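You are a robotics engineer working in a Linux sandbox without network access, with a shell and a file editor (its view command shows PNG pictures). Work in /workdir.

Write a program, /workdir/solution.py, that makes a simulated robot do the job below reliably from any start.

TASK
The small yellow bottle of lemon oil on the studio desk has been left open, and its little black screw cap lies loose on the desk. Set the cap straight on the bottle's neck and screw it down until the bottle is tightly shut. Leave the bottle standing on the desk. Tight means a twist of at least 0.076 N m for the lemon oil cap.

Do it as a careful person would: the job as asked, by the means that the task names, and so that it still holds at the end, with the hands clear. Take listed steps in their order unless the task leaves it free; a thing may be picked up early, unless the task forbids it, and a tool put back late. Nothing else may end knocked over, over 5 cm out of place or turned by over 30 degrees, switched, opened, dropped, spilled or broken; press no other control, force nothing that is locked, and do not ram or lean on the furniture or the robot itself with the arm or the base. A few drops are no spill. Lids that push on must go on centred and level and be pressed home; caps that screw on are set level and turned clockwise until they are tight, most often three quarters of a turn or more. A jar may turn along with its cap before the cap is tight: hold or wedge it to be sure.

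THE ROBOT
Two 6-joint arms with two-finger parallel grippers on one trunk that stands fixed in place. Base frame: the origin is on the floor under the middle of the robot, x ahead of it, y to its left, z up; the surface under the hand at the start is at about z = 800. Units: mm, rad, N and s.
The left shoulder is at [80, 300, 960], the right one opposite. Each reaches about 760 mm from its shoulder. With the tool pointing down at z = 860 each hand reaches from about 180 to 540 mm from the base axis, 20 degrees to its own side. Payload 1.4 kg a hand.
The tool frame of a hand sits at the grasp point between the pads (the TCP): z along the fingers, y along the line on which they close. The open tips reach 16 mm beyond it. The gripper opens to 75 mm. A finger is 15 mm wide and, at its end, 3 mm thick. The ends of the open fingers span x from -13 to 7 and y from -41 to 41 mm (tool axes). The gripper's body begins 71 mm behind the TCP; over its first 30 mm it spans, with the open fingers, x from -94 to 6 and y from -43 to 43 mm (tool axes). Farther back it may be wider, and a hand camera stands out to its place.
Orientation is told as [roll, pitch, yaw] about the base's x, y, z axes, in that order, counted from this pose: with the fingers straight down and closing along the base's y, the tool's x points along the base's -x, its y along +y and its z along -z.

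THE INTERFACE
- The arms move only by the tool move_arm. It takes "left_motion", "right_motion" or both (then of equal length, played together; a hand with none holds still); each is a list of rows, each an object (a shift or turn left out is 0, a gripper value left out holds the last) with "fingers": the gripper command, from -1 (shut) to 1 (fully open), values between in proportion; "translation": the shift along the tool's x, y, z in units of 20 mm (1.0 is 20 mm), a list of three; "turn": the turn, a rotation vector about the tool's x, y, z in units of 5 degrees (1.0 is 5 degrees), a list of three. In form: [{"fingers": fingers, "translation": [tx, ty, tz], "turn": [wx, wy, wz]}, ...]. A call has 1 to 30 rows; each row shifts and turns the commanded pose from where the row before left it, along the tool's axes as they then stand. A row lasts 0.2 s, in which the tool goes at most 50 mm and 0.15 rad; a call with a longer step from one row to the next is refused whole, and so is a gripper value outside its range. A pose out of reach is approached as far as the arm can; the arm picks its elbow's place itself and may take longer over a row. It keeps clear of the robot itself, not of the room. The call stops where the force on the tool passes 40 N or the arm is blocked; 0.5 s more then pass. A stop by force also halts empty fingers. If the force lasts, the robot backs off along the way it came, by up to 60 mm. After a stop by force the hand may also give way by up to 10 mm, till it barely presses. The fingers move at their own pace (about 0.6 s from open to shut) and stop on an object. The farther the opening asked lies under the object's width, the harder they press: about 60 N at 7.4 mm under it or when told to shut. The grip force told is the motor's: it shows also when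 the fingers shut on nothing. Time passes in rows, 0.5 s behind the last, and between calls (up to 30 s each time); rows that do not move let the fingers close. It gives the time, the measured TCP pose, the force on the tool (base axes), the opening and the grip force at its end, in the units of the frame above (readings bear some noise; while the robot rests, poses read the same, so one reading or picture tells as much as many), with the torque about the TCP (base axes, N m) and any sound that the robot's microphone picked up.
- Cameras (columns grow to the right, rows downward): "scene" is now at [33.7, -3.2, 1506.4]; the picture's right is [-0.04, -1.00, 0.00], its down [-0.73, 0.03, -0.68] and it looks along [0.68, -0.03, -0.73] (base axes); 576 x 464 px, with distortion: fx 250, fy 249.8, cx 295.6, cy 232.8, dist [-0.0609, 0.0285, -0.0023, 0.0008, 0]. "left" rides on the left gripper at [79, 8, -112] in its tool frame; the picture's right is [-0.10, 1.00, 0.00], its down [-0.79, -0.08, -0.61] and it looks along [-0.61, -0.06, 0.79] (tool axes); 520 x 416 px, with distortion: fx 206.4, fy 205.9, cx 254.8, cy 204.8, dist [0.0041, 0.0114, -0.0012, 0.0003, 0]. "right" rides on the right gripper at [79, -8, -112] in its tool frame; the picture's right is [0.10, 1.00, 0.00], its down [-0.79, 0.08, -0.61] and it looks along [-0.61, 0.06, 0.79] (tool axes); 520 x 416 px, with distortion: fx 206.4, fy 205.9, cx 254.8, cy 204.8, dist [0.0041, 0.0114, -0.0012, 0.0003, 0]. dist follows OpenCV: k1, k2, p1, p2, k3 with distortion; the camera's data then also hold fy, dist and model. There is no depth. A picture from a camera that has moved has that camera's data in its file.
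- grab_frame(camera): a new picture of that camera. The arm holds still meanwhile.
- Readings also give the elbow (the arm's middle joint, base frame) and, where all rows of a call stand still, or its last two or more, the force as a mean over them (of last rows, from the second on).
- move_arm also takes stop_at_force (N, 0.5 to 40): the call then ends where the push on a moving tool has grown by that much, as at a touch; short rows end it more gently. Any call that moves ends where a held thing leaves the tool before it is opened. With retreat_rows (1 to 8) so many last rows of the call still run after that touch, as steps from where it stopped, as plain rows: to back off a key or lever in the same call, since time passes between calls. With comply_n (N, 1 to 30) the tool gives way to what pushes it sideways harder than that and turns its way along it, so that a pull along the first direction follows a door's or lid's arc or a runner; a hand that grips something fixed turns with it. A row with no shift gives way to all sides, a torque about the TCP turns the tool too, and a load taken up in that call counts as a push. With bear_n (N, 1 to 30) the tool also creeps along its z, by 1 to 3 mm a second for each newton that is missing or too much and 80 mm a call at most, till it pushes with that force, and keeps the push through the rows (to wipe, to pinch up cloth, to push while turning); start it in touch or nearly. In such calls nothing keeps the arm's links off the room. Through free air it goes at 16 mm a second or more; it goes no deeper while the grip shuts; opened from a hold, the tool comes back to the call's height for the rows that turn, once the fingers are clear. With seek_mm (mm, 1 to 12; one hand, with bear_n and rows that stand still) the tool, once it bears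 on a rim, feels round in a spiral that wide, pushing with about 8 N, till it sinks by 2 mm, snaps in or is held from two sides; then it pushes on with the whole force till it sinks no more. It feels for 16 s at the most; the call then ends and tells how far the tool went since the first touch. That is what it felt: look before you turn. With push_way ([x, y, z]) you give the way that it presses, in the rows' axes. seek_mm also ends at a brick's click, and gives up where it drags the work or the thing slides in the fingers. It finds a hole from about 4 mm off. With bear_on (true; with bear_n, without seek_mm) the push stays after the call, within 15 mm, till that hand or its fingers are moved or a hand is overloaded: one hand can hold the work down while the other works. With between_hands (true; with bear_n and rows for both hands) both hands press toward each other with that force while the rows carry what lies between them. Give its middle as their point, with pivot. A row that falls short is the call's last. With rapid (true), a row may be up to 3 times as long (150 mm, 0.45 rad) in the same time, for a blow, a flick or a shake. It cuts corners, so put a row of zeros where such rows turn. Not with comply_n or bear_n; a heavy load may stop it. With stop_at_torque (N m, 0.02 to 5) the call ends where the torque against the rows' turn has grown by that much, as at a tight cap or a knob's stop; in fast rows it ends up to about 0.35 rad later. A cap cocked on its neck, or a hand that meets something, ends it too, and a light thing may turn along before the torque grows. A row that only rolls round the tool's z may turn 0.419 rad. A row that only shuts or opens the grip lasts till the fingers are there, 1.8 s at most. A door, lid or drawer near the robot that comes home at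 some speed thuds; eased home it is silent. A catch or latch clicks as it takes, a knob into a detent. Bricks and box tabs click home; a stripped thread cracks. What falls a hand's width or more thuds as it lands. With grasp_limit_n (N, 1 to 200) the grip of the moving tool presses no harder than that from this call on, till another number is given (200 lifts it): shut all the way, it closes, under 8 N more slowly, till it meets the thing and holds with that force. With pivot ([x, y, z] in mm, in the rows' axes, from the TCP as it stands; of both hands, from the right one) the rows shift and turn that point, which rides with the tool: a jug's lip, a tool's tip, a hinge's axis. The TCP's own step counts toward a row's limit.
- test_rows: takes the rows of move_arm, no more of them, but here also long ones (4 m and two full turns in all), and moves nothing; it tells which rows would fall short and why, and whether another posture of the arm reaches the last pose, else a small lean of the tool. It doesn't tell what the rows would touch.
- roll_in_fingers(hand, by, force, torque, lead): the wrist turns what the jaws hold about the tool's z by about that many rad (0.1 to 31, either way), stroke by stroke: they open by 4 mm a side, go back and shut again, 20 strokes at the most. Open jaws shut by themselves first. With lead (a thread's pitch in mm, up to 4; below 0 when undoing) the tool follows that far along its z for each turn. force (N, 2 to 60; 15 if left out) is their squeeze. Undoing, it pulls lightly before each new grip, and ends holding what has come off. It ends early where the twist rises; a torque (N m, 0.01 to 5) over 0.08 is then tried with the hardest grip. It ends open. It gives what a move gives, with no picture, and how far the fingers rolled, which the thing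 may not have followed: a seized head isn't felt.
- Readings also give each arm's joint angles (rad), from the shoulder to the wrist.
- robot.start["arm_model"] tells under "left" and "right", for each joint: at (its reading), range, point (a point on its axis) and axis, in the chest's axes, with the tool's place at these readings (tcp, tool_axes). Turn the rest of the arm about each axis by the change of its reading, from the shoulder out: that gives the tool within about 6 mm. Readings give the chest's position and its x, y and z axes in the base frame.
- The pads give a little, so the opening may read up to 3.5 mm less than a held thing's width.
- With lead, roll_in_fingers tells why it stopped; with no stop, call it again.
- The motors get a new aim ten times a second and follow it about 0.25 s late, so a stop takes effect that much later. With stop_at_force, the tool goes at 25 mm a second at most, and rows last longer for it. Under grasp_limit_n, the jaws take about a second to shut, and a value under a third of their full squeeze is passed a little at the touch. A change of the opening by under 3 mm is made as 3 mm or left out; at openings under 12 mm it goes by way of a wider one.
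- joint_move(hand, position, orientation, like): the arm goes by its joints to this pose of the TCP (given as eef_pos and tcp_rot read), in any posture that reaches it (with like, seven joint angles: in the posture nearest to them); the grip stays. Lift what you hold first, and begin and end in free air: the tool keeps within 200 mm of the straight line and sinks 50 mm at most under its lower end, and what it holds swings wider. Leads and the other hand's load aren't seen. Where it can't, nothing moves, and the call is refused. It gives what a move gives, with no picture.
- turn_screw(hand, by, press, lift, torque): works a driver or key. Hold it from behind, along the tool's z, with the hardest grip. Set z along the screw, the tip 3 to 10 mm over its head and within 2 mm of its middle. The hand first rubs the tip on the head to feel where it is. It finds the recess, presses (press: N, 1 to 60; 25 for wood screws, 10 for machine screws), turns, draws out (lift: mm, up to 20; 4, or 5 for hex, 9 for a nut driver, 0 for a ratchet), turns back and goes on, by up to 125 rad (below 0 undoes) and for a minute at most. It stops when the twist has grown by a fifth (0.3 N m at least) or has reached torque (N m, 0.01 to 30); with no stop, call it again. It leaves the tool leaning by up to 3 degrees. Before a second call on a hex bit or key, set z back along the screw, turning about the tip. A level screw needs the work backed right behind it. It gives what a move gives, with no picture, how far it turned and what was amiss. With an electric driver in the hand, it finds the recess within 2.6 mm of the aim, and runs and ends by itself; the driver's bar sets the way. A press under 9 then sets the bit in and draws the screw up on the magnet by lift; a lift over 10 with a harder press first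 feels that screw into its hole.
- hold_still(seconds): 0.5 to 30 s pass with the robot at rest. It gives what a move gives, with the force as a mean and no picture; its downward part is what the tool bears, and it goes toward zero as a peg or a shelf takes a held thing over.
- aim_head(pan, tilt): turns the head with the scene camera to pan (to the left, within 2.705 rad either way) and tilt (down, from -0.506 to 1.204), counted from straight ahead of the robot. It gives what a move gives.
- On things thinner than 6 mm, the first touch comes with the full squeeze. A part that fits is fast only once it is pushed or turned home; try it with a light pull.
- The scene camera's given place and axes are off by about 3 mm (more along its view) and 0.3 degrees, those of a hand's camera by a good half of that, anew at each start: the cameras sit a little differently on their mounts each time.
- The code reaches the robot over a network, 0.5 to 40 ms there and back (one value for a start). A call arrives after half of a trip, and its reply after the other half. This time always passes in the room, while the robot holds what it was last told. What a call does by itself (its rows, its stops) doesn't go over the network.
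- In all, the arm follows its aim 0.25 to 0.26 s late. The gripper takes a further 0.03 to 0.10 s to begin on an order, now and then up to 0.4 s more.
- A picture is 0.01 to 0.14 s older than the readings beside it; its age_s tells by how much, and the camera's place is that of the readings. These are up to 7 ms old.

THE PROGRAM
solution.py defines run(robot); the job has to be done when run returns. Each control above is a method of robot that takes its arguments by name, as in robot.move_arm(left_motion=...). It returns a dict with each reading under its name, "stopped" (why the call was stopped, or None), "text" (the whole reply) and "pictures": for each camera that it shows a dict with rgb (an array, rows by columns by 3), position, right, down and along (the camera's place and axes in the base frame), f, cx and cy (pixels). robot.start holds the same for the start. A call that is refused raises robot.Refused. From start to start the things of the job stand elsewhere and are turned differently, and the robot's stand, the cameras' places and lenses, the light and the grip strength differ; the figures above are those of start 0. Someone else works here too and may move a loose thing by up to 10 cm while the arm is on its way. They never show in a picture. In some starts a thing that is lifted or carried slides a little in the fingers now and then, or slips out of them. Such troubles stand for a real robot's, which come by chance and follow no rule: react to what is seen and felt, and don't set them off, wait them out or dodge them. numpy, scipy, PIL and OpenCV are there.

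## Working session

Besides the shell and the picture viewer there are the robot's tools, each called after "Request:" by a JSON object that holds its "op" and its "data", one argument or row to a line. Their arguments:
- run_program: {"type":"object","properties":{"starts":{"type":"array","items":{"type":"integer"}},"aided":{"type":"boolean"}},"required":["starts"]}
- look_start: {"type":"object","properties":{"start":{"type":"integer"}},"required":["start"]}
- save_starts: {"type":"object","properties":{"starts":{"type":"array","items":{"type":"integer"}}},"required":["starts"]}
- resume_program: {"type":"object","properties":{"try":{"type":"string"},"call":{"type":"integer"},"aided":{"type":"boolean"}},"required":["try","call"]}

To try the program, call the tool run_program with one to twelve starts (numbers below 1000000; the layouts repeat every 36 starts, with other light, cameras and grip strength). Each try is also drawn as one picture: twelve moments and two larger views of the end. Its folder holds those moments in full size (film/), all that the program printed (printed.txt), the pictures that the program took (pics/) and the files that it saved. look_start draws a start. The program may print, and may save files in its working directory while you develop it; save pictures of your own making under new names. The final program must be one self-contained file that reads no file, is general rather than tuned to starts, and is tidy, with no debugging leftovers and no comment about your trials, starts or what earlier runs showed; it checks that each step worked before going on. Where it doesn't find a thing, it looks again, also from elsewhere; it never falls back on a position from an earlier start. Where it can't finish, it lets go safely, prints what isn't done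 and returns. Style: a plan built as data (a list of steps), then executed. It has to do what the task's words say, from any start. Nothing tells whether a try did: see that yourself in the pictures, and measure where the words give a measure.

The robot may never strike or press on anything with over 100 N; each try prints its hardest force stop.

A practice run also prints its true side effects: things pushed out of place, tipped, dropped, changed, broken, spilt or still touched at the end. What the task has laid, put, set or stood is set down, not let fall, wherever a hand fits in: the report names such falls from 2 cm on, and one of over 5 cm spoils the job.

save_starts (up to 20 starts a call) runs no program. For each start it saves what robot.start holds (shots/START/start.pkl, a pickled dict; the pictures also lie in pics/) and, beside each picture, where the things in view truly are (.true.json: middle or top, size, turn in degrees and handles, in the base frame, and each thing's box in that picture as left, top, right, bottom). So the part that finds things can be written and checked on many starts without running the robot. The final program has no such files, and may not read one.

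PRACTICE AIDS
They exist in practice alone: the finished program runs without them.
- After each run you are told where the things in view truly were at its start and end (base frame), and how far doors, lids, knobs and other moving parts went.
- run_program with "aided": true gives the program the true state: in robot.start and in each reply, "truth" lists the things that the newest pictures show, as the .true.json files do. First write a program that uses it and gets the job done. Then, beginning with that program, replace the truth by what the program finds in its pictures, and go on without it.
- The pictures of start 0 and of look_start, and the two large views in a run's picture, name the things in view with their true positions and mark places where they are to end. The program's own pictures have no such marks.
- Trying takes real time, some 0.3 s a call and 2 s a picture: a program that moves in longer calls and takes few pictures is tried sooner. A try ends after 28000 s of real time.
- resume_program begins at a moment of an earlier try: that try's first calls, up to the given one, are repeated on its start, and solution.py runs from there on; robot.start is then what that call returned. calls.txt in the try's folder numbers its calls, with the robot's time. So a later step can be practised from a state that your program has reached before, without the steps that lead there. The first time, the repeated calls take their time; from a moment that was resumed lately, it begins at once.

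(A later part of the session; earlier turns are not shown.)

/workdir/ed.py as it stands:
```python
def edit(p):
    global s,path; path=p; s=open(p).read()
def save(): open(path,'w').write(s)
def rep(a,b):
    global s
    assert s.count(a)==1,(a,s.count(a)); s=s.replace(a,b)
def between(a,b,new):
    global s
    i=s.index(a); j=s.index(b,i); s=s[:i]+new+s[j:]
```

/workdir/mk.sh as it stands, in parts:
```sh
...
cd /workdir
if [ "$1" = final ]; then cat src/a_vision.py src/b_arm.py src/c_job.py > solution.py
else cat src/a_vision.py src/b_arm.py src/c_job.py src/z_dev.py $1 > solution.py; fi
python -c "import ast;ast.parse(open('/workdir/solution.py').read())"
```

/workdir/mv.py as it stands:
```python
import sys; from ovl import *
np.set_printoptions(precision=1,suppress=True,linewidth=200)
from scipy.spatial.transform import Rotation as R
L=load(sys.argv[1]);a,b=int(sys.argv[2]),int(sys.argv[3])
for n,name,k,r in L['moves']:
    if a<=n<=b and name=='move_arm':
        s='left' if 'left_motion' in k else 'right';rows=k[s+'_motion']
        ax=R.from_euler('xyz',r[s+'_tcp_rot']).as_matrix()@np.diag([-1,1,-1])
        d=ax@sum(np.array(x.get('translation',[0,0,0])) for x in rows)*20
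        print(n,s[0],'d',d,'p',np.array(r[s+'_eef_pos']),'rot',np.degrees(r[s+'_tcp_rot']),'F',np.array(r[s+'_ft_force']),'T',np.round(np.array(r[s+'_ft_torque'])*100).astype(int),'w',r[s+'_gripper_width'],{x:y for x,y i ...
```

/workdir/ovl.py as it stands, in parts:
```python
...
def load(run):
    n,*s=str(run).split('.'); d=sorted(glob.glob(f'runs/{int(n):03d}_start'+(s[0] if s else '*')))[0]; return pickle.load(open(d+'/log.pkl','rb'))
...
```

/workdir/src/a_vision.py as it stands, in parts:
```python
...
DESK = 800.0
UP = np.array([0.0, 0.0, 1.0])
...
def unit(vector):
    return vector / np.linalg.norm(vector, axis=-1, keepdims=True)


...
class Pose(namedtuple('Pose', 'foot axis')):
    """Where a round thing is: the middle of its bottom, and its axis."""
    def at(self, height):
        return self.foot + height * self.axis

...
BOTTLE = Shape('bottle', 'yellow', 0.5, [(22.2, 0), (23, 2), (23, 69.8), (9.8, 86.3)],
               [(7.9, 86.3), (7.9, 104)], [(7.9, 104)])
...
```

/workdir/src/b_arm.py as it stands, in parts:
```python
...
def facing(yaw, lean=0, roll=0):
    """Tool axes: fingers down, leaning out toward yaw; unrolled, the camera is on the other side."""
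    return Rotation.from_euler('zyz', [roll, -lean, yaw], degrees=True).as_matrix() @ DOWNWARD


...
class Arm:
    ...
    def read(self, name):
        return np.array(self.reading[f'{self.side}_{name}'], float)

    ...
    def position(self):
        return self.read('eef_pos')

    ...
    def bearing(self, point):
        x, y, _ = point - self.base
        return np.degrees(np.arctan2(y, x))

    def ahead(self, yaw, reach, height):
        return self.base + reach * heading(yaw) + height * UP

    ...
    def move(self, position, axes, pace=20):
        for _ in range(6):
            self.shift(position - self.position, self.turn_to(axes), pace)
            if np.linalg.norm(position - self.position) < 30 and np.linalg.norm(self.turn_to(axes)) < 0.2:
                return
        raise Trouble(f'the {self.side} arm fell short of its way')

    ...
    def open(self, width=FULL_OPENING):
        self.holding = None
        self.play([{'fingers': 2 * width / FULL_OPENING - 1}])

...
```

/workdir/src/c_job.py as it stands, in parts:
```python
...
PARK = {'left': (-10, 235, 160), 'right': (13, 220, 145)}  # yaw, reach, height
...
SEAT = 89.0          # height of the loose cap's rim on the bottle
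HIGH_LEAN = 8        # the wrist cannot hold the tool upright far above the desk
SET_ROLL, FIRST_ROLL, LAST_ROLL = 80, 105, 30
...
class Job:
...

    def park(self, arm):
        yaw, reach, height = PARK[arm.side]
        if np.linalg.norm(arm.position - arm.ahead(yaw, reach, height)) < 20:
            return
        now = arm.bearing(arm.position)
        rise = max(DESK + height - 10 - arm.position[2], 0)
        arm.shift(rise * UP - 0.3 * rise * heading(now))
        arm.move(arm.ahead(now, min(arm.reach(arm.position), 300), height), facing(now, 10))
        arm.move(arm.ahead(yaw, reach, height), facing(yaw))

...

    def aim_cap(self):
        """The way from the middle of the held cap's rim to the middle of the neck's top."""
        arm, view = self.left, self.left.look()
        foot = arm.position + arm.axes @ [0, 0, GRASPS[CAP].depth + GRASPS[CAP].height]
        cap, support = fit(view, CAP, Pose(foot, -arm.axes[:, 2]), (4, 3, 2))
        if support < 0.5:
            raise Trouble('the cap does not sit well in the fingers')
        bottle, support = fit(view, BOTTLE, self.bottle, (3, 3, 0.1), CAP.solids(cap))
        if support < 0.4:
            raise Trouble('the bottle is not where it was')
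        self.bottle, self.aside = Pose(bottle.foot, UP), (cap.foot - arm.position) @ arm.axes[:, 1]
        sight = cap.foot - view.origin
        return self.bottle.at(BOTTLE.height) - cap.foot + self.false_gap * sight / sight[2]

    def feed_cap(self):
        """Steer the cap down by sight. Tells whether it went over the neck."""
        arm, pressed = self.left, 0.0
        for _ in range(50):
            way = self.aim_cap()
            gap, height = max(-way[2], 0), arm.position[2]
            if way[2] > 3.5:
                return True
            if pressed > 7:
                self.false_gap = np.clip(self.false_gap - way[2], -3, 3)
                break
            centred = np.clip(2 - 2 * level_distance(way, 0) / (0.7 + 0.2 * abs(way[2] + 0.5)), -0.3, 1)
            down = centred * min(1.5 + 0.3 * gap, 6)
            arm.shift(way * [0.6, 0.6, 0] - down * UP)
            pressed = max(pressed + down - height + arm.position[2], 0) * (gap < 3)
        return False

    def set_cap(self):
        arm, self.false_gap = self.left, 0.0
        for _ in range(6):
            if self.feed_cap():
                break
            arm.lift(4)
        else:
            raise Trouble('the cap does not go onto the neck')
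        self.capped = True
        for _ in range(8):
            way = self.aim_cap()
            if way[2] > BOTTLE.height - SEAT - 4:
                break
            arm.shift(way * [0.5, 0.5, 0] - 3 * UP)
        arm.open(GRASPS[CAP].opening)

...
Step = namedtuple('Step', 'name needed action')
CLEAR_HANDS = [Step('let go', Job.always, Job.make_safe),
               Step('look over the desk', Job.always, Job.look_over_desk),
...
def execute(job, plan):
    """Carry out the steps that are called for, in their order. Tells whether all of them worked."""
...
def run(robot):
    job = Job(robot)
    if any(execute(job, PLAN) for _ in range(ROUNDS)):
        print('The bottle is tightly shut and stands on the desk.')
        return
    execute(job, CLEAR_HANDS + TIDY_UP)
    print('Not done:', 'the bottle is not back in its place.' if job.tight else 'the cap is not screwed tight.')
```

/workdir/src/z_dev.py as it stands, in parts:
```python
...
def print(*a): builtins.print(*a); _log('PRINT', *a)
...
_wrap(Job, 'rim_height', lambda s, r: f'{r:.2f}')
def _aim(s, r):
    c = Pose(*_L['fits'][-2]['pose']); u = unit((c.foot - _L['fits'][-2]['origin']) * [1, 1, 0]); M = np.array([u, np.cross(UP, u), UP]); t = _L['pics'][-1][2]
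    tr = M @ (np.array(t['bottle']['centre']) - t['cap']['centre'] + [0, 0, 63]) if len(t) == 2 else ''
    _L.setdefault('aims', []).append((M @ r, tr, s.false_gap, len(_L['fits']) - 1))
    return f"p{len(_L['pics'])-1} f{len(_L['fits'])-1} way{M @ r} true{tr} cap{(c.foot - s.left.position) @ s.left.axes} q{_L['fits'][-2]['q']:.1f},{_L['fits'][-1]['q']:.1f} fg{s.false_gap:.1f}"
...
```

```bash
cd /workdir; cat > sm.py <<'E'
import sys,glob,re
for n in sys.argv[1:]:
  for d in sorted(glob.glob(f'runs/{int(n):03d}_*')):
    t=open(d+'/log.txt').read()
    print(d[5:],'aims',t.count('aim_cap'),'lifts',t.count('lift @'),'tw',*re.findall(r'stroke @\S+ (\S+)',t),'rim',*[f'{float(x):.1f}' for x in re.findall(r'rim_height @\S+ (\S+)',t)],'w',*re.findall(r'grip @\S+ (\w)\w+ \[.*?\] w(\S+)',t) and [a+b for a,b in re.findall(r'grip @\S+ (\w)\w+ \[.*?\] w(\S+)',t) if a=='r'],'!',t.count(' ! '))
E
python sm.py 31; python mv.py 31.1 1 17 | cut -c1-120; grep -E "aim_cap|lift" runs/031_start48/log.txt | cut -c11-110 | awk 'NR<30 || NR%4==0' 
```

```text
031_start1 aims 23 lifts 3 tw 0.000 0.000 0.009 0.117 0.156 rim 90.1 88.9 87.9 87.0 86.7 86.8 86.5 w r42.9 r42.2 ! 0
031_start10 aims 20 lifts 3 tw 0.000 0.000 0.000 0.075 0.172 rim 89.6 88.7 87.7 86.7 86.4 86.3 86.2 w r42.2 r42.5 ! 0
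031_start11 aims 37 lifts 4 tw 0.000 0.000 0.000 0.097 0.161 rim 88.2 87.0 86.3 85.4 84.8 84.7 85.4 w r43.6 r43.2 ! 0
031_start2 aims 27 lifts 3 tw 0.000 0.009 0.012 0.124 0.198 rim 89.2 88.1 87.3 86.2 85.8 85.8 85.7 w r42.3 r42.6 ! 0
031_start3 aims 53 lifts 5 tw 0.000 0.006 0.016 0.132 0.105 rim 87.8 86.9 86.4 85.6 85.2 84.6 85.7 w r42.5 r43.0 ! 0
031_start36 aims 31 lifts 3 tw 0.000 0.007 0.018 0.104 0.182 rim 90.1 89.0 88.3 87.4 86.9 86.9 86.7 w r42.2 r42.5 ! 0
031_start48 aims 91 lifts 7 tw 0.000 0.000 0.000 0.131 0.205 rim 88.3 87.2 86.7 85.6 85.4 85.2 85.4 w r43.4 r43.2 ! 0
031_start6 aims 16 lifts 3 tw 0.000 0.028 0.043 0.149 0.244 rim 89.0 87.7 87.1 86.3 86.1 85.9 85.8 w r42.0 r41.8 ! 0
031_start8 aims 24 lifts 3 tw 0.000 0.000 0.006 0.120 0.184 rim 88.8 88.0 87.1 86.4 85.5 85.6 85.9 w r42.7 r43.2 ! 0
031_start9 aims 33 lifts 4 tw 0.000 0.016 0.019 0.134 0.214 rim 88.0 86.7 85.7 85.1 84.6 85.0 84.8 w r42.2 r42.2 ! 0
1 l d [0. 0. 0.] p [308.7 297.9 886.7] rot [-0.4 -0.8 -0.6] F [-0.1 -0.2  0.4] T [-1 -2  0] w 75.0 
2 r d [0. 0. 0.] p [ 398.8 -300.3  885.7] rot [-0.2 -0.5  0.2] F [0.8 0.5 0. ] T [-3 -1 -2] w 75.0 
3 l d [-18.2   0.2  63.5] p [288.1 298.8 945.8] rot [-0.4 -0.1 -0.6] F [ 0.   0.7 -1.7] T [ 1 -8  1] w 75.0 
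4 l d [-1.9 -0.7 14.1] p [289.3 297.7 964.6] rot [ -0.3 -10.3  -0.4] F [2.8 0.5 3. ] T [1 4 1] w 75.0 
5 l d [ -2.3 -38.3  -5.1] p [291.5 260.2 958.7] rot [ 0.2 -0.6 -9.5] F [-1.6 -0.4  0.3] T [-2  1  8] w 75.0 
6 r d [-12.6  -0.3  49.9] p [ 377.1 -298.4  927.1] rot [0.2 2.1 0.3] F [ 1.6 -0.7 -3.5] T [ 9 -2  4] w 75.0 
7 r d [-20.   -1.6  14.6] p [ 366.5 -301.2  951.4] rot [ -0.3 -12.1  -0.2] F [5.2 1.1 2.1] T [ 4 14  3] w 75.0 
8 r d [-97.9  37.8   3.9] p [ 275.9 -252.8  944.5] rot [-0.3 -0.5 13.1] F [ 6.  -0.5  0.9] T [-3 -2  2] w 75.0 
11 l d [0. 0. 0.] p [291.9 260.1 959. ] rot [ 0.2 -0.7 -9.6] F [-0.8  0.2  0.5] T [-1 -4  2] w 44.0 
12 l d [ -50.5 -103.1   -8. ] p [266.5 147.5 950.8] rot [ -0.3  -7.2 -36. ] F [2.1 0.2 1.7] T [-4  5  4] w 44.0 
13 l d [112.7 -82.6  20.3] p [379.7  63.7 950.9] rot [  0.3 -22.6 -36.7] F [-2.3  3.2 -1.1] T [-6  5 -4] w 44.0 
14 l d [ 75.9 -53.5 -15.9] p [457.2   8.6 936.1] rot [  0.3 -23.6 -36.7] F [-9.5  7.3 -2.8] T [-1 -7 -5] w 44.0 
15 l d [-1.   1.2 -2.6] p [456.2   9.2 933.9] rot [  0.2 -23.2 -36.7] F [-0.4  1.5  1.1] T [ 0  0 -4] w 44.0 
16 l d [0. 0. 0.] p [456.7   9.8 933.9] rot [  0.2 -23.2 -36.6] F [-3.2  3.  -1.6] T [-2 -4  0] w 44.0 
-31 [427.6  91.  835. ] F[ 5.3 -2.8 -1.5]
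-76 [ 536.7 -101.8  857.4] F[ 0.9 -0.6 -3.3]
@136-138 p13 f46 way[ -8.6  -1.2 -11.7] true[ -8.3  -1.8 -11. ] cap[ 1.4 -0.3 24.7] q1.0,1.0 fg0.0
@139-141 p14 f48 way[ -4.3   0.4 -11.5] true[ -3.6  -0.  -11. ] cap[ 1.  -0.6 24.6] q1.0,1.0 fg0.0
@142-144 p15 f50 way[ -1.6   0.2 -11.9] true[ -0.8   0.6 -12. ] cap[ 0.7 -0.5 24.9] q1.0,1.0 fg0.0
@145-147 p16 f52 way[ -0.8   3.  -11.3] true[ -0.6   2.8 -11. ] cap[ 0.8 -0.6 24.7] q1.0,0.9 fg0.0
@148-150 p17 f54 way[ 0.7 -0.6 -7.3] true[ 0.8 -0.6 -7. ] cap[ 1.1 -0.3 25.1] q1.0,0.9 fg0.0
@151-153 p18 f56 way[ 0.3  0.  -4.5] true[ 1.4  0.3 -5. ] cap[ 1.4 -0.2 24.8] q1.0,1.0 fg0.0
@154-156 p19 f58 way[ 0.3  0.8 -2.8] true[ 0.6  0.8 -3. ] cap[ 1.4 -0.3 24.7] q1.0,1.0 fg0.0
@157-159 p20 f60 way[ 0.4  0.5 -1.5] true[ 0.6  0.8 -1. ] cap[ 1.1 -0.5 25. ] q1.0,1.0 fg0.0
@160-162 p21 f62 way[ 0.4  0.4 -0.3] true[0.6 0.8 0. ] cap[ 1.1 -0.6 25. ] q1.0,1.0 fg0.0
@163-165 p22 f64 way[ 0.3  0.4 -0.2] true[0.6 0.8 0. ] cap[ 1.1 -0.6 25. ] q1.0,1.0 fg0.0
@166-168 p23 f66 way[ 0.5  0.5 -0.6] true[0.6 0.8 0. ] cap[ 1.2 -0.6 24.6] q1.0,1.0 fg0.0
@169-171 p24 f68 way[ 0.6  0.5 -0.7] true[1.4 0.3 0. ] cap[ 1.2 -0.6 24.6] q1.0,1.0 fg0.0
@172-174 p25 f70 way[ 0.5  0.5 -0.6] true[1.4 0.3 0. ] cap[ 1.2 -0.6 24.6] q1.0,1.0 fg0.0
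@175-177 p26 f72 way[ 0.6  0.5 -0.7] true[1.4 0.3 0. ] cap[ 1.2 -0.2 24.4] q1.0,1.0 fg0.0
@178-180 p27 f74 way[ 0.5  0.4 -0.6] true[1.4 0.3 0. ] cap[ 1.2 -0.2 24.4] q1.0,1.0 fg0.0
@181-183 p28 f76 way[ 0.6  0.4 -0.7] true[1.4 0.3 0. ] cap[ 1.1 -0.2 24.6] q1.0,1.0 fg0.0
@184-186 p29 f78 way[ 0.6  0.4 -0.8] true[1.4 0.3 0. ] cap[ 1.1 -0.1 24.5] q1.0,1.0 fg0.0
@187-189 p30 f80 way[ 0.5  0.4 -0.6] true[1.4 0.3 0. ] cap[ 1.1 -0.2 24.6] q1.0,1.0 fg0.0
@190-192 p31 f82 way[ 0.4  0.3 -0.5] true[1.4 0.3 0. ] cap[ 1.  -0.5 24.8] q1.0,1.0 fg0.0
@193-195 p32 f84 way[ 0.4  0.3 -0.6] true[1.4 0.3 0. ] cap[ 1.1 -0.6 24.6] q1.0,0.9 fg0.0
@196-198 p33 f86 way[ 0.3  0.3 -0.5] true[1.4 0.3 0. ] cap[ 1.  -0.6 24.7] q1.0,0.9 fg0.0
@199-201 p34 f88 way[ 0.3  0.4 -0.3] true[0.5 0.8 0. ] cap[ 1.1 -0.5 24.7] q1.0,0.9 fg0.0
@202-204 p35 f90 way[ 0.3  0.5 -0.4] true[0.5 0.8 0. ] cap[ 1.3 -0.5 24.6] q1.0,1.0 fg0.0
@205-207 p36 f92 way[ 0.4  0.5 -0.8] true[0.5 0.9 0. ] cap[ 1.2 -0.5 24.7] q1.0,1.0 fg0.0
7-210 [374.3  20.4 936. ] F[-0.8 -0.5 -0.5]
@210-212 p37 f94 way[-0.6 -1.3 -5.4] true[ 0.3 -1.4 -6. ] cap[ 1.  -0.3 25. ] q1.0,0.9 fg0.8
@213-215 p38 f96 way[-0.8 -1.3 -5.3] true[ 0.3 -1.4 -6. ] cap[ 1.  -0.3 25. ] q1.0,0.9 fg0.8
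@222-224 p41 f102 way[-1.1 -0.4 -4.5] true[-0.5 -0.8 -5. ] cap[ 1.1 -0.6 25.1] q1.0,0.9 fg0.8
@234-236 p45 f110 way[ 0.2  0.1 -1.9] true[ 1.4  0.3 -3. ] cap[ 1.1 -0.5 24.9] q1.0,1.0 fg0.8
@246-248 p49 f118 way[0.3 0.5 0.1] true[1.4 0.3 0. ] cap[ 1.1 -0.2 24.8] q1.0,0.9 fg0.8
@258-260 p53 f126 way[0.4 0.5 0.1] true[1.4 0.3 0. ] cap[ 1.1 -0.2 24.7] q1.0,0.9 fg0.8
9-272 [372.4  19.  935.5] F[-5.1  4.  -1.6]
@281-283 p60 f140 way[ 0.5 -0.3 -2.8] true[ 0.8 -0.5 -3. ] cap[ 0.9 -0.5 25.1] q1.0,0.9 fg0.5
@293-295 p64 f148 way[-0.2  1.2 -1.6] true[ 0.5  0.8 -2. ] cap[ 1.2 -0.5 25. ] q1.0,0.9 fg0.5
@305-307 p68 f156 way[ 0.1 -0.3 -0. ] true[ 0.8 -0.5  0. ] cap[ 0.8 -0.8 25.2] q1.0,1.0 fg0.5
@316-318 p71 f162 way[ 0.2 -1.2 -4.9] true[ 0.3 -1.4 -5. ] cap[ 1.1 -0.6 24.9] q1.0,0.9 fg0.6
@328-330 p75 f170 way[-0.9  0.3 -2.9] true[ 0.  0. -4.] cap[ 1.1 -0.4 24.9] q1.0,1.0 fg0.6
@340-342 p79 f178 way[-0.3 -0.8 -0.2] true[ 0.3 -1.4 -1. ] cap[ 1.1 -0.3 25.1] q1.0,1.0 fg0.6
@352-354 p83 f186 way[-0.7  0.2 -1.4] true[ 0.  0. -2.] cap[ 1.  -0.7 24.7] q1.0,0.9 fg0.6
@364-366 p87 f194 way[-0.1  0.2  0.2] true[ 0.9 -0.5  0. ] cap[ 1.  -0.7 25. ] q1.0,0.9 fg0.6
@375-377 p90 f200 way[ 0.3 -0.8 -5.9] true[ 0.9 -0.5 -6. ] cap[ 0.9 -0.7 25.1] q1.0,0.9 fg0.3
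@387-389 p94 f208 way[-0.4  0.9 -0.5] true[ 0.5  0.9 -1. ] cap[ 1.1 -0.2 25. ] q1.0,0.9 fg0.3
@399-401 p98 f216 way[-0.  -0.1  2.8] true[ 0.9 -0.5  2. ] cap[ 1.2 -0.5 24.9] q1.0,0.9 fg0.3
@410-412 p102 f224 way[ 0.1 -0.3  9.6] true[ 0.9 -0.5  9. ] cap[ 1.3 -0.6 24.6] q1.0,0.9 fg0.3
```

```bash
cd /workdir; cat > bias.py <<'E'
import sys; from ovl import *
np.set_printoptions(precision=2,suppress=True,linewidth=200)
for d in sorted(sum([glob.glob(f'runs/{int(n):03d}_*') for n in sys.argv[1:]],[])):
    L=pickle.load(open(d+'/log.pkl','rb'));A=[a for a in L.get('aims',[]) if len(a[1])]
    if not A: continue
    W=np.array([a[0] for a in A]);T=np.array([a[1] for a in A]);G=np.array([a[2] for a in A]);m=(T[:,2]<=0)&(T[:,2]>-8)
    F=L['fits'][A[-1][3]-1];s=Pose(*F['pose']).foot-F['origin'];k=np.hypot(*s[:2])/s[2]
    E=W-T;E[:,2]-=G;E[:,0]-=G*k
    stuck=[T[i,:2] for i in range(1,len(T)-2) if (T[i-1:i+3,2]==0).all()]
    print(d[5:],len(A),'raw bias',E[m].mean(0),'k',round(k,2),'after depth fix',round(E[m,0].mean()-k*E[m,2].mean(),2),'stuck at',np.mean(stuck,0) if stuck else '', 'tilt',np.degrees(np.mean([L['fits'][a[3]-1]['pose'][1][:2] for a in A],0)).round(1))
E
python bias.py 25 28 30 31
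```

```text
025_start0 17 raw bias [ 0.09 -0.25 -0.92] k -0.6 after depth fix -0.46 stuck at  tilt [-0.8  0.2]
025_start27 22 raw bias [ 1.04 -0.29 -2.97] k -0.58 after depth fix -0.69 stuck at  tilt [-0.3 -0.4]
025_start5 31 raw bias [-0.58 -0.55  0.54] k -0.61 after depth fix -0.25 stuck at [1.14 1.39] tilt [-0.3 -0.4]
028_start0 16 raw bias [ 0.21 -0.39 -1.37] k -0.57 after depth fix -0.57 stuck at  tilt [-0.7 -0.8]
028_start12 15 raw bias [-0.49 -0.15 -1.32] k -0.56 after depth fix -1.23 stuck at  tilt [-0.5  0. ]
028_start18 56 raw bias [-0.11 -0.89 -0.75] k -0.59 after depth fix -0.55 stuck at [0.23 1.78] tilt [ 0.6 -0.5]
028_start21 25 raw bias [-0.69  0.02  0.22] k -0.6 after depth fix -0.56 stuck at  tilt [-0.1 -0.4]
028_start30 28 raw bias [-0.7   0.05  0.92] k -0.58 after depth fix -0.16 stuck at  tilt [-1.2 -0.4]
030_start0 19 raw bias [ 0.15 -0.92 -0.99] k -0.6 after depth fix -0.44 stuck at  tilt [ 0.2 -0.3]
030_start12 15 raw bias [-0.18 -0.22 -0.44] k -0.58 after depth fix -0.43 stuck at  tilt [ 0.6 -0.4]
030_start18 21 raw bias [ 0.25 -0.92 -1.25] k -0.6 after depth fix -0.49 stuck at  tilt [ 0.7 -0.9]
030_start30 41 raw bias [-1.37 -0.08  0.65] k -0.56 after depth fix -1.01 stuck at [1.63 0.49] tilt [-0.3 -0.7]
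030_start4 20 raw bias [ 0.51 -0.19 -1.05] k -0.59 after depth fix -0.11 stuck at  tilt [ 0.8 -0.7]
030_start7 15 raw bias [ 0.41 -0.48 -1.39] k -0.56 after depth fix -0.36 stuck at  tilt [ 0.7 -0.4]
031_start1 23 raw bias [ 0.51 -0.66 -1.24] k -0.58 after depth fix -0.21 stuck at  tilt [ 0.9 -0.7]
031_start10 20 raw bias [ 0.13  0.36 -0.85] k -0.58 after depth fix -0.36 stuck at  tilt [ 1.3 -0.8]
031_start11 37 raw bias [-1.23 -0.61  1.08] k -0.6 after depth fix -0.59 stuck at [1.81 1.08] tilt [ 0.  -0.5]
031_start2 27 raw bias [-0.76 -0.13  0.35] k -0.58 after depth fix -0.56 stuck at  tilt [ 0.6 -1.1]
031_start3 53 raw bias [-0.7  -0.54  0.96] k -0.59 after depth fix -0.13 stuck at [0.39 0.92] tilt [ 0.8 -0.8]
031_start36 31 raw bias [ 0.56 -0.2  -1.63] k -0.58 after depth fix -0.39 stuck at  tilt [ 0.3 -0.6]
031_start48 91 raw bias [-0.52  0.11 -0.26] k -0.56 after depth fix -0.67 stuck at [1.18 0.23] tilt [-0.3  0.5]
031_start6 16 raw bias [-0.46 -0.02 -0.03] k -0.56 after depth fix -0.48 stuck at  tilt [ 0.9 -0.6]
031_start8 24 raw bias [-0.6  -0.2  -0.45] k -0.56 after depth fix -0.85 stuck at [1.38 0.29] tilt [ 1.1 -0.6]
031_start9 33 raw bias [-0.86 -0.01  1.35] k -0.57 after depth fix -0.09 stuck at [1.39 0.26] tilt [ 0.7 -0.8]
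```

```bash
cd /workdir; python - <<'E'
from ed import *
import ed
edit('src/c_job.py')
rep("HIGH_LEAN = 8 ","""SIGHT_TRIM = (0.5, 0.3)  # along and across the line of sight, for the outlines' blur
AIMS = ((0, 0), (0, 0), (0.6, 0), (0, 0.6), (-0.6, 0), (0, -0.6), (0.9, 0.9), (-0.9, -0.9))
HIGH_LEAN = 8 """)
rep("    def aim_cap(self):","    def aim_cap(self, aim):")
rep('''        return self.bottle.at(BOTTLE.height) - cap.foot + self.false_gap * sight / sight[2]
''','''        along = unit(sight * [1, 1, 0])
        trim = np.add(SIGHT_TRIM, aim) @ [along, np.cross(UP, along)] + self.false_gap * sight / sight[2]
        return self.bottle.at(BOTTLE.height) - cap.foot + trim
''')
rep("    def feed_cap(self):","    def feed_cap(self, aim):")
ed.s=ed.s.replace("way = self.aim_cap()","way = self.aim_cap(aim)")
rep('''        for _ in range(6):
            if self.feed_cap():''','''        for aim in AIMS:
            if self.feed_cap(aim):''')
rep('''    def park(self, arm):''','''    def draw_back(self):
        """Bring the hands in level, out from under anything that hangs over the desk."""
        for arm in (self.left, self.right):
            yaw, (_, reach, _) = arm.bearing(arm.position), PARK[arm.side]
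            arm.move(arm.ahead(yaw, reach, arm.position[2] - DESK), facing(yaw))

    def park(self, arm):''')
rep("CLEAR_HANDS = [","MAKE_WAY = [Step('draw the hands back', Job.always, Job.draw_back)]\nCLEAR_HANDS = [")
rep("    job = Job(robot)\n","    job = Job(robot)\n    execute(job, MAKE_WAY)\n")
save()
edit('src/z_dev.py')
rep("def _aim(s, r):","def _aim(s, r, aim):")
save()
E
./mk.sh; python - <<'E'
import pickle,glob
print(sorted({(tuple(round(x,-1) for x in s['left_eef_pos']),tuple(round(x,-1) for x in s['right_eef_pos'])) for s in (pickle.load(open(f,'rb')) for f in glob.glob('/workdir/shots/*/start.pkl'))}))
E
```

```text
[((300.0, 300.0, 890.0), (390.0, -220.0, 880.0)), ((310.0, 300.0, 880.0), (300.0, -300.0, 880.0)), ((310.0, 300.0, 880.0), (310.0, -300.0, 880.0)), ((310.0, 300.0, 880.0), (390.0, -220.0, 880.0)), ((310.0, 300.0, 890.0), (300.0, -300.0, 880.0)), ((310.0, 300.0, 890.0), (300.0, -240.0, 880.0)), ((310.0, 300.0, 890.0), (310.0, -300.0, 880.0)), ((310.0, 300.0, 890.0), (390.0, -220.0, 880.0)), ((310.0, 300.0, 890.0), (390.0, -220.0, 890.0)), ((310.0, 300.0, 890.0), (400.0, -300.0, 890.0)), ((390.0, 300.0, 890.0), (310.0, -300.0, 880.0)), ((400.0, 300.0, 880.0), (400.0, -300.0, 880.0)), ((400.0, 300.0, 890.0), (310.0, -300.0, 880.0)), ((400.0, 300.0, 890.0), (400.0, -300.0, 880.0))]
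```

Request:
{"op": "run_program", "data": {
  "starts": [37,14,15,16,17,19,20,22,23,24,25,26],
  "aided": true
}}

```text
start 37: the program ran to its end; ended at 454 s after 557 calls; force stops 0; side effects: none; picture: runs/032_start37/film.png
truly, at the start (base frame, mm): lemon oil bottle middle [545.0, -114.0, 852.0], turned 71.0 degrees; headphones middle [471.0, 245.0, 842.0], turned -70.0 degrees; headphone lead middle [445.0, 423.0, 808.0]; microphone boom middle [465.0, -455.0, 1027.0], turned to -0.0 degrees (shut -5.0, open 45.0); gate pedal middle [650.0, -295.0, 820.0], turned -95.0 degrees; chorus pedal footswitch middle [646.0, -217.0, 847.0], slid to -0.0 (shut 0.0, open 4.0); left control key middle [317.0, 136.0, 678.0], slid to -0.0 (shut 0.0, open 2.0); left arrow key middle [317.0, -152.0, 678.0], slid to -0.0 (shut 0.0, open 2.0); left alt key middle [317.0, 107.0, 678.0], slid to -0.0 (shut 0.0, open 2.0); gate pedal level knob middle [685.0, -283.0, 848.0], turned to 108.0 degrees (shut 0.0, open 270.0); chorus pedal middle [680.0, -215.0, 820.0], turned -86.0 degrees; function key middle [317.0, 82.0, 678.0], slid to -0.0 (shut 0.0, open 2.0); right control key middle [317.0, -96.0, 678.0], slid to -0.0 (shut 0.0, open 2.0); lemon oil cap middle [480.0, -10.0, 811.0], turned -90.0 degrees; pick box lid middle [670.0, -135.0, 849.0], turned -78.0 degrees; right alt key middle [317.0, -66.0, 678.0], slid to -0.0 (shut 0.0, open 2.0)
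truly, at the end (base frame, mm): lemon oil bottle middle [556.0, -106.0, 852.0], turned -28.0 degrees; headphones middle [471.0, 245.0, 842.0], turned -70.0 degrees; headphone lead middle [445.0, 423.0, 808.0]; right arrow key middle [317.0, -191.0, 678.0], slid to -0.0 (shut 0.0, open 2.0); down arrow key middle [317.0, -172.0, 678.0], slid to -0.0 (shut 0.0, open 2.0); left arrow key middle [317.0, -152.0, 678.0], slid to -0.0 (shut 0.0, open 2.0); microphone boom middle [465.0, -455.0, 1027.0], turned to -0.0 degrees (shut -5.0, open 45.0); left control key middle [317.0, 136.0, 678.0], slid to -0.0 (shut 0.0, open 2.0); right control key middle [317.0, -96.0, 678.0], slid to -0.0 (shut 0.0, open 2.0); lemon oil cap middle [556.0, -106.0, 897.0], turned -53.0 degrees; left alt key middle [317.0, 107.0, 678.0], slid to -0.0 (shut 0.0, open 2.0); right alt key middle [317.0, -66.0, 678.0], slid to -0.0 (shut 0.0, open 2.0); function key middle [317.0, 82.0, 678.0], slid to -0.0 (shut 0.0, open 2.0); computer keyboard middle [359.0, -30.0, 667.0], turned -90.0 degrees; space bar middle [317.0, 10.0, 678.0], slid to -0.0 (shut 0.0, open 2.0); gate pedal middle [650.0, -295.0, 820.0], turned -95.0 degrees
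truly, parts that move: microphone boom turns from -5 (shut) to 45 (open) degrees: -0 at the start, -0 to -0 on the way, -0 at the end; chorus pedal footswitch slides from 0 (shut) to 4 (open) mm: -0 at the start, -0 to -0 on the way, -0 at the end; left control key slides from 0 (shut) to 2 (open) mm: -0 at the start, -0 to -0 on the way, -0 at the end; left arrow key slides from 0 (shut) to 2 (open) mm: -0 at the start, -0 to -0 on the way, -0 at the end; left alt key slides from 0 (shut) to 2 (open) mm: -0 at the start, -0 to -0 on the way, -0 at the end; gate pedal level knob turns from 0 (shut) to 270 (open) degrees: 108 at the start, 108 to 108 on the way, 108 at the end; function key slides from 0 (shut) to 2 (open) mm: -0 at the start, -0 to -0 on the way, -0 at the end; right control key slides from 0 (shut) to 2 (open) mm: -0 at the start, -0 to -0 on the way, -0 at the end
The bottle is tightly shut and stands on the desk.

start 14: the program ran to its end; ended at 414 s after 494 calls; force stops 0; side effects: none; picture: runs/032_start14/film.png
truly, at the start (base frame, mm): lemon oil bottle middle [436.0, -47.0, 852.0], turned 101.0 degrees; headphones middle [471.0, 295.0, 842.0], turned -70.0 degrees; left control key middle [317.0, 186.0, 678.0], slid to -0.0 (shut 0.0, open 2.0); headphone lead middle [445.0, 473.0, 808.0]; microphone boom middle [465.0, -405.0, 1027.0], turned to -0.0 degrees (shut -5.0, open 45.0); left alt key middle [317.0, 157.0, 678.0], slid to -0.0 (shut 0.0, open 2.0); right arrow key middle [317.0, -141.0, 678.0], slid to -0.0 (shut 0.0, open 2.0); function key middle [317.0, 132.0, 678.0], slid to -0.0 (shut 0.0, open 2.0); down arrow key middle [317.0, -122.0, 678.0], slid to -0.0 (shut 0.0, open 2.0); left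 arrow key middle [317.0, -102.0, 678.0], slid to -0.0 (shut 0.0, open 2.0); space bar middle [317.0, 60.0, 678.0], slid to -0.0 (shut 0.0, open 2.0); gate pedal footswitch middle [616.0, -242.0, 847.0], slid to -0.0 (shut 0.0, open 4.0); lemon oil cap middle [480.0, 40.0, 811.0], turned -90.0 degrees; right control key middle [317.0, -46.0, 678.0], slid to -0.0 (shut 0.0, open 2.0); right alt key middle [317.0, -16.0, 678.0], slid to -0.0 (shut 0.0, open 2.0); gate pedal middle [650.0, -245.0, 820.0], turned -95.0 degrees
truly, at the end (base frame, mm): lemon oil bottle middle [439.0, -42.0, 852.0], turned -7.0 degrees; headphones middle [471.0, 295.0, 842.0], turned -70.0 degrees; microphone boom middle [465.0, -405.0, 1027.0], turned to -0.0 degrees (shut -5.0, open 45.0); lemon oil cap middle [439.0, -42.0, 897.0], turned -51.0 degrees; right arrow key middle [317.0, -141.0, 678.0], slid to -0.0 (shut 0.0, open 2.0); left control key middle [317.0, 186.0, 678.0], slid to -0.0 (shut 0.0, open 2.0); down arrow key middle [317.0, -122.0, 678.0], slid to -0.0 (shut 0.0, open 2.0); left alt key middle [317.0, 157.0, 678.0], slid to -0.0 (shut 0.0, open 2.0); left arrow key middle [317.0, -102.0, 678.0], slid to -0.0 (shut 0.0, open 2.0); headphone lead middle [445.0, 473.0, 808.0]; function key middle [317.0, 132.0, 678.0], slid to -0.0 (shut 0.0, open 2.0); right control key middle [317.0, -46.0, 678.0], slid to -0.0 (shut 0.0, open 2.0); space bar middle [317.0, 60.0, 678.0], slid to -0.0 (shut 0.0, open 2.0); right alt key middle [317.0, -16.0, 678.0], slid to -0.0 (shut 0.0, open 2.0); computer keyboard middle [359.0, 20.0, 667.0], turned -90.0 degrees; gate pedal middle [650.0, -245.0, 820.0], turned -95.0 degrees
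truly, parts that move: left control key slides from 0 (shut) to 2 (open) mm: -0 at the start, -0 to -0 on the way, -0 at the end; microphone boom turns from -5 (shut) to 45 (open) degrees: -0 at the start, -0 to -0 on the way, -0 at the end; left alt key slides from 0 (shut) to 2 (open) mm: -0 at the start, -0 to -0 on the way, -0 at the end; right arrow key slides from 0 (shut) to 2 (open) mm: -0 at the start, -0 to -0 on the way, -0 at the end; function key slides from 0 (shut) to 2 (open) mm: -0 at the start, -0 to -0 on the way, -0 at the end; down arrow key slides from 0 (shut) to 2 (open) mm: -0 at the start, -0 to -0 on the way, -0 at the end; left arrow key slides from 0 (shut) to 2 (open) mm: -0 at the start, -0 to -0 on the way, -0 at the end; space bar slides from 0 (shut) to 2 (open) mm: -0 at the start, -0 to -0 on the way, -0 at the end
The bottle is tightly shut and stands on the desk.

start 15: the program ran to its end; ended at 433 s after 495 calls; force stops 0; side effects: none; picture: runs/032_start15/film.png
truly, at the start (base frame, mm): lemon oil bottle middle [536.0, -16.0, 852.0], turned 89.0 degrees; headphones middle [471.0, 295.0, 842.0], turned -70.0 degrees; headphone lead middle [445.0, 473.0, 808.0]; left control key middle [317.0, 186.0, 678.0], slid to -0.0 (shut 0.0, open 2.0); microphone boom middle [465.0, -405.0, 1027.0], turned to -0.0 degrees (shut -5.0, open 45.0); left alt key middle [317.0, 157.0, 678.0], slid to -0.0 (shut 0.0, open 2.0); right arrow key middle [317.0, -141.0, 678.0], slid to -0.0 (shut 0.0, open 2.0); function key middle [317.0, 132.0, 678.0], slid to -0.0 (shut 0.0, open 2.0); down arrow key middle [317.0, -122.0, 678.0], slid to -0.0 (shut 0.0, open 2.0); left arrow key middle [317.0, -102.0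, 678.0], slid to -0.0 (shut 0.0, open 2.0); gate pedal footswitch middle [616.0, -242.0, 847.0], slid to -0.0 (shut 0.0, open 4.0); space bar middle [317.0, 60.0, 678.0], slid to -0.0 (shut 0.0, open 2.0); lemon oil cap middle [480.0, 40.0, 811.0], turned -90.0 degrees; right control key middle [317.0, -46.0, 678.0], slid to -0.0 (shut 0.0, open 2.0); right alt key middle [317.0, -16.0, 678.0], slid to -0.0 (shut 0.0, open 2.0); gate pedal middle [650.0, -245.0, 820.0], turned -95.0 degrees
truly, at the end (base frame, mm): lemon oil bottle middle [532.0, -21.0, 852.0], turned -10.0 degrees; headphones middle [471.0, 295.0, 842.0], turned -70.0 degrees; microphone boom middle [465.0, -405.0, 1027.0], turned to -0.0 degrees (shut -5.0, open 45.0); left control key middle [317.0, 186.0, 678.0], slid to -0.0 (shut 0.0, open 2.0); right arrow key middle [317.0, -141.0, 678.0], slid to -0.0 (shut 0.0, open 2.0); down arrow key middle [317.0, -122.0, 678.0], slid to -0.0 (shut 0.0, open 2.0); left alt key middle [317.0, 157.0, 678.0], slid to -0.0 (shut 0.0, open 2.0); headphone lead middle [445.0, 473.0, 808.0]; left arrow key middle [317.0, -102.0, 678.0], slid to -0.0 (shut 0.0, open 2.0); function key middle [317.0, 132.0, 678.0], slid to -0.0 (shut 0.0, open 2.0); right control key middle [317.0, -46.0, 678.0], slid to -0.0 (shut 0.0, open 2.0); space bar middle [317.0, 60.0, 678.0], slid to -0.0 (shut 0.0, open 2.0); lemon oil cap middle [532.0, -21.0, 897.0], turned -48.0 degrees; gate pedal footswitch middle [616.0, -242.0, 847.0], slid to -0.0 (shut 0.0, open 4.0); right alt key middle [317.0, -16.0, 678.0], slid to -0.0 (shut 0.0, open 2.0); computer keyboard middle [359.0, 20.0, 667.0], turned -90.0 degrees
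truly, parts that move: left control key slides from 0 (shut) to 2 (open) mm: -0 at the start, -0 to -0 on the way, -0 at the end; microphone boom turns from -5 (shut) to 45 (open) degrees: -0 at the start, -0 to -0 on the way, -0 at the end; left alt key slides from 0 (shut) to 2 (open) mm: -0 at the start, -0 to -0 on the way, -0 at the end; right arrow key slides from 0 (shut) to 2 (open) mm: -0 at the start, -0 to -0 on the way, -0 at the end; function key slides from 0 (shut) to 2 (open) mm: -0 at the start, -0 to -0 on the way, -0 at the end; down arrow key slides from 0 (shut) to 2 (open) mm: -0 at the start, -0 to -0 on the way, -0 at the end; left arrow key slides from 0 (shut) to 2 (open) mm: -0 at the start, -0 to -0 on the way, -0 at the end; gate pedal footswitch slides from 0 (shut) to 4 (open) mm: -0 at the start, -0 to -0 on the way, -0 at the end
The bottle is tightly shut and stands on the desk.

start 16: the program ran to its end; ended at 391 s after 470 calls; force stops 0; side effects: none; picture: runs/032_start16/film.png
truly, at the start (base frame, mm): lemon oil bottle middle [398.0, -39.0, 852.0], turned 8.0 degrees; headphones middle [471.0, 295.0, 842.0], turned -70.0 degrees; headphone lead middle [445.0, 473.0, 808.0]; left control key middle [317.0, 186.0, 678.0], slid to -0.0 (shut 0.0, open 2.0); microphone boom middle [465.0, -405.0, 1027.0], turned to -0.0 degrees (shut -5.0, open 45.0); left alt key middle [317.0, 157.0, 678.0], slid to -0.0 (shut 0.0, open 2.0); right arrow key middle [317.0, -141.0, 678.0], slid to -0.0 (shut 0.0, open 2.0); function key middle [317.0, 132.0, 678.0], slid to -0.0 (shut 0.0, open 2.0); down arrow key middle [317.0, -122.0, 678.0], slid to -0.0 (shut 0.0, open 2.0); left arrow key middle [317.0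, -102.0, 678.0], slid to -0.0 (shut 0.0, open 2.0); space bar middle [317.0, 60.0, 678.0], slid to -0.0 (shut 0.0, open 2.0); gate pedal footswitch middle [616.0, -242.0, 847.0], slid to -0.0 (shut 0.0, open 4.0); lemon oil cap middle [480.0, 40.0, 811.0], turned -90.0 degrees; right control key middle [317.0, -46.0, 678.0], slid to -0.0 (shut 0.0, open 2.0); right alt key middle [317.0, -16.0, 678.0], slid to -0.0 (shut 0.0, open 2.0); gate pedal middle [650.0, -245.0, 820.0], turned -95.0 degrees
truly, at the end (base frame, mm): lemon oil bottle middle [393.0, -36.0, 852.0], turned -107.0 degrees; headphones middle [471.0, 295.0, 842.0], turned -70.0 degrees; lemon oil cap middle [393.0, -36.0, 897.0], turned -31.0 degrees; microphone boom middle [465.0, -405.0, 1027.0], turned to -0.0 degrees (shut -5.0, open 45.0); right arrow key middle [317.0, -141.0, 678.0], slid to -0.0 (shut 0.0, open 2.0); left control key middle [317.0, 186.0, 678.0], slid to -0.0 (shut 0.0, open 2.0); down arrow key middle [317.0, -122.0, 678.0], slid to -0.0 (shut 0.0, open 2.0); left alt key middle [317.0, 157.0, 678.0], slid to -0.0 (shut 0.0, open 2.0); left arrow key middle [317.0, -102.0, 678.0], slid to -0.0 (shut 0.0, open 2.0); headphone lead middle [445.0, 473.0, 808.0]; function key middle [317.0, 132.0, 678.0], slid to -0.0 (shut 0.0, open 2.0); right control key middle [317.0, -46.0, 678.0], slid to -0.0 (shut 0.0, open 2.0); space bar middle [317.0, 60.0, 678.0], slid to -0.0 (shut 0.0, open 2.0); right alt key middle [317.0, -16.0, 678.0], slid to -0.0 (shut 0.0, open 2.0); computer keyboard middle [359.0, 20.0, 667.0], turned -90.0 degrees; chorus pedal footswitch middle [646.0, -167.0, 847.0], slid to -0.0 (shut 0.0, open 4.0)
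truly, parts that move: left control key slides from 0 (shut) to 2 (open) mm: -0 at the start, -0 to -0 on the way, -0 at the end; microphone boom turns from -5 (shut) to 45 (open) degrees: -0 at the start, -0 to -0 on the way, -0 at the end; left alt key slides from 0 (shut) to 2 (open) mm: -0 at the start, -0 to -0 on the way, -0 at the end; right arrow key slides from 0 (shut) to 2 (open) mm: -0 at the start, -0 to -0 on the way, -0 at the end; function key slides from 0 (shut) to 2 (open) mm: -0 at the start, -0 to -0 on the way, -0 at the end; down arrow key slides from 0 (shut) to 2 (open) mm: -0 at the start, -0 to -0 on the way, -0 at the end; left arrow key slides from 0 (shut) to 2 (open) mm: -0 at the start, -0 to -0 on the way, -0 at the end; space bar slides from 0 (shut) to 2 (open) mm: -0 at the start, -0 to -0 on the way, -0 at the end
The bottle is tightly shut and stands on the desk.

start 17: the program ran to its end; ended at 424 s after 522 calls; force stops 0; side effects: none; picture: runs/032_start17/film.png
truly, at the start (base frame, mm): lemon oil bottle middle [384.0, -41.0, 852.0], turned 120.0 degrees; headphones middle [471.0, 295.0, 842.0], turned -70.0 degrees; left control key middle [317.0, 186.0, 678.0], slid to -0.0 (shut 0.0, open 2.0); headphone lead middle [445.0, 473.0, 808.0]; microphone boom middle [465.0, -405.0, 1027.0], turned to -0.0 degrees (shut -5.0, open 45.0); left alt key middle [317.0, 157.0, 678.0], slid to -0.0 (shut 0.0, open 2.0); right arrow key middle [317.0, -141.0, 678.0], slid to -0.0 (shut 0.0, open 2.0); function key middle [317.0, 132.0, 678.0], slid to -0.0 (shut 0.0, open 2.0); down arrow key middle [317.0, -122.0, 678.0], slid to -0.0 (shut 0.0, open 2.0); left arrow key middle [317.0, -102.0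, 678.0], slid to -0.0 (shut 0.0, open 2.0); space bar middle [317.0, 60.0, 678.0], slid to -0.0 (shut 0.0, open 2.0); lemon oil cap middle [480.0, 40.0, 811.0], turned -90.0 degrees; gate pedal footswitch middle [616.0, -242.0, 847.0], slid to -0.0 (shut 0.0, open 4.0); right control key middle [317.0, -46.0, 678.0], slid to -0.0 (shut 0.0, open 2.0); right alt key middle [317.0, -16.0, 678.0], slid to -0.0 (shut 0.0, open 2.0); gate pedal middle [650.0, -245.0, 820.0], turned -95.0 degrees
truly, at the end (base frame, mm): lemon oil bottle middle [373.0, -29.0, 852.0], turned 11.0 degrees; headphones middle [471.0, 295.0, 842.0], turned -70.0 degrees; lemon oil cap middle [373.0, -29.0, 897.0], turned -48.0 degrees; microphone boom middle [465.0, -405.0, 1027.0], turned to -0.0 degrees (shut -5.0, open 45.0); right arrow key middle [317.0, -141.0, 678.0], slid to -0.0 (shut 0.0, open 2.0); left control key middle [317.0, 186.0, 678.0], slid to -0.0 (shut 0.0, open 2.0); down arrow key middle [317.0, -122.0, 678.0], slid to -0.0 (shut 0.0, open 2.0); left alt key middle [317.0, 157.0, 678.0], slid to -0.0 (shut 0.0, open 2.0); left arrow key middle [317.0, -102.0, 678.0], slid to -0.0 (shut 0.0, open 2.0); headphone lead middle [445.0, 473.0, 808.0]; function key middle [317.0, 132.0, 678.0], slid to -0.0 (shut 0.0, open 2.0); right control key middle [317.0, -46.0, 678.0], slid to -0.0 (shut 0.0, open 2.0); space bar middle [317.0, 60.0, 678.0], slid to -0.0 (shut 0.0, open 2.0); gate pedal footswitch middle [616.0, -242.0, 847.0], slid to -0.0 (shut 0.0, open 4.0); right alt key middle [317.0, -16.0, 678.0], slid to -0.0 (shut 0.0, open 2.0); computer keyboard middle [359.0, 20.0, 667.0], turned -90.0 degrees
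truly, parts that move: left control key slides from 0 (shut) to 2 (open) mm: -0 at the start, -0 to -0 on the way, -0 at the end; microphone boom turns from -5 (shut) to 45 (open) degrees: -0 at the start, -0 to -0 on the way, -0 at the end; left alt key slides from 0 (shut) to 2 (open) mm: -0 at the start, -0 to -0 on the way, -0 at the end; right arrow key slides from 0 (shut) to 2 (open) mm: -0 at the start, -0 to -0 on the way, -0 at the end; function key slides from 0 (shut) to 2 (open) mm: -0 at the start, -0 to -0 on the way, -0 at the end; down arrow key slides from 0 (shut) to 2 (open) mm: -0 at the start, -0 to -0 on the way, -0 at the end; left arrow key slides from 0 (shut) to 2 (open) mm: -0 at the start, -0 to -0 on the way, -0 at the end; space bar slides from 0 (shut) to 2 (open) mm: -0 at the start, -0 to -0 on the way, -0 at the end
The bottle is tightly shut and stands on the desk.

start 19: the program ran to its end; ended at 430 s after 500 calls; force stops 0; side effects: none; picture: runs/032_start19/film.png
truly, at the start (base frame, mm): lemon oil bottle middle [484.0, 21.0, 852.0], turned -78.0 degrees; headphones middle [421.0, 295.0, 842.0], turned -70.0 degrees; headphone lead middle [395.0, 473.0, 808.0]; chorus pedal footswitch middle [596.0, -167.0, 847.0], slid to -0.0 (shut 0.0, open 4.0); gate pedal middle [600.0, -245.0, 820.0], turned -95.0 degrees; microphone boom middle [415.0, -405.0, 1027.0], turned to -0.0 degrees (shut -5.0, open 45.0); left control key middle [267.0, 186.0, 678.0], slid to -0.0 (shut 0.0, open 2.0); gate pedal level knob middle [635.0, -233.0, 848.0], turned to 108.0 degrees (shut 0.0, open 270.0); gate pedal depth knob middle [633.0, -263.0, 848.0], turned to 108.0 degrees (shut 0.0, open 270.0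); left alt key middle [267.0, 157.0, 678.0], slid to -0.0 (shut 0.0, open 2.0); chorus pedal middle [630.0, -165.0, 820.0], turned -86.0 degrees; preamp power switch middle [632.0, -340.0, 911.0], turned to 38.0 degrees (shut 0.0, open 38.0); pick box lid middle [620.0, -85.0, 849.0], turned -78.0 degrees; lemon oil cap middle [430.0, 40.0, 811.0], turned -90.0 degrees; pick box middle [620.0, -85.0, 823.0], turned -78.0 degrees; chorus pedal depth knob middle [665.0, -178.0, 848.0], turned to 108.0 degrees (shut 0.0, open 270.0)
truly, at the end (base frame, mm): lemon oil bottle middle [493.0, 25.0, 852.0], turned 179.0 degrees; headphones middle [421.0, 295.0, 842.0], turned -70.0 degrees; microphone boom middle [415.0, -405.0, 1027.0], turned to -0.0 degrees (shut -5.0, open 45.0); headphone lead middle [395.0, 473.0, 808.0]; left control key middle [267.0, 186.0, 678.0], slid to -0.0 (shut 0.0, open 2.0); left alt key middle [267.0, 157.0, 678.0], slid to -0.0 (shut 0.0, open 2.0); lemon oil cap middle [493.0, 25.0, 897.0], turned -44.0 degrees; right control key middle [267.0, -46.0, 678.0], slid to -0.0 (shut 0.0, open 2.0); space bar middle [267.0, 60.0, 678.0], slid to -0.0 (shut 0.0, open 2.0); gate pedal middle [600.0, -245.0, 820.0], turned -95.0 degrees; monitor controller mono switch middle [632.0, 305.0, 868.0], turned to -0.0 degrees (shut 0.0, open 38.0); right alt key middle [267.0, -16.0, 678.0], slid to -0.0 (shut 0.0, open 2.0); monitor controller mute switch middle [632.0, 350.0, 868.0], turned to -0.0 degrees (shut 0.0, open 38.0); computer keyboard middle [309.0, 20.0, 667.0], turned -90.0 degrees; chorus pedal middle [630.0, -165.0, 820.0], turned -86.0 degrees; monitor controller source dial middle [635.0, 420.0, 867.0], turned to 0.0 degrees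 (shut 0.0, open 150.0)
truly, parts that move: chorus pedal footswitch slides from 0 (shut) to 4 (open) mm: -0 at the start, -0 to -0 on the way, -0 at the end; microphone boom turns from -5 (shut) to 45 (open) degrees: -0 at the start, -0 to -0 on the way, -0 at the end; left control key slides from 0 (shut) to 2 (open) mm: -0 at the start, -0 to -0 on the way, -0 at the end; gate pedal level knob turns from 0 (shut) to 270 (open) degrees: 108 at the start, 108 to 108 on the way, 108 at the end; gate pedal depth knob turns from 0 (shut) to 270 (open) degrees: 108 at the start, 108 to 108 on the way, 108 at the end; left alt key slides from 0 (shut) to 2 (open) mm: -0 at the start, -0 to -0 on the way, -0 at the end; preamp power switch turns from 0 (shut) to 38 (open) degrees: 38 at the start, 38 to 38 on the way, 38 at the end; chorus pedal depth knob turns from 0 (shut) to 270 (open) degrees: 108 at the start, 108 to 108 on the way, 108 at the end
The bottle is tightly shut and stands on the desk.

start 20: the program ran to its end; ended at 418 s after 477 calls; force stops 0; side effects: none; picture: runs/032_start20/film.png
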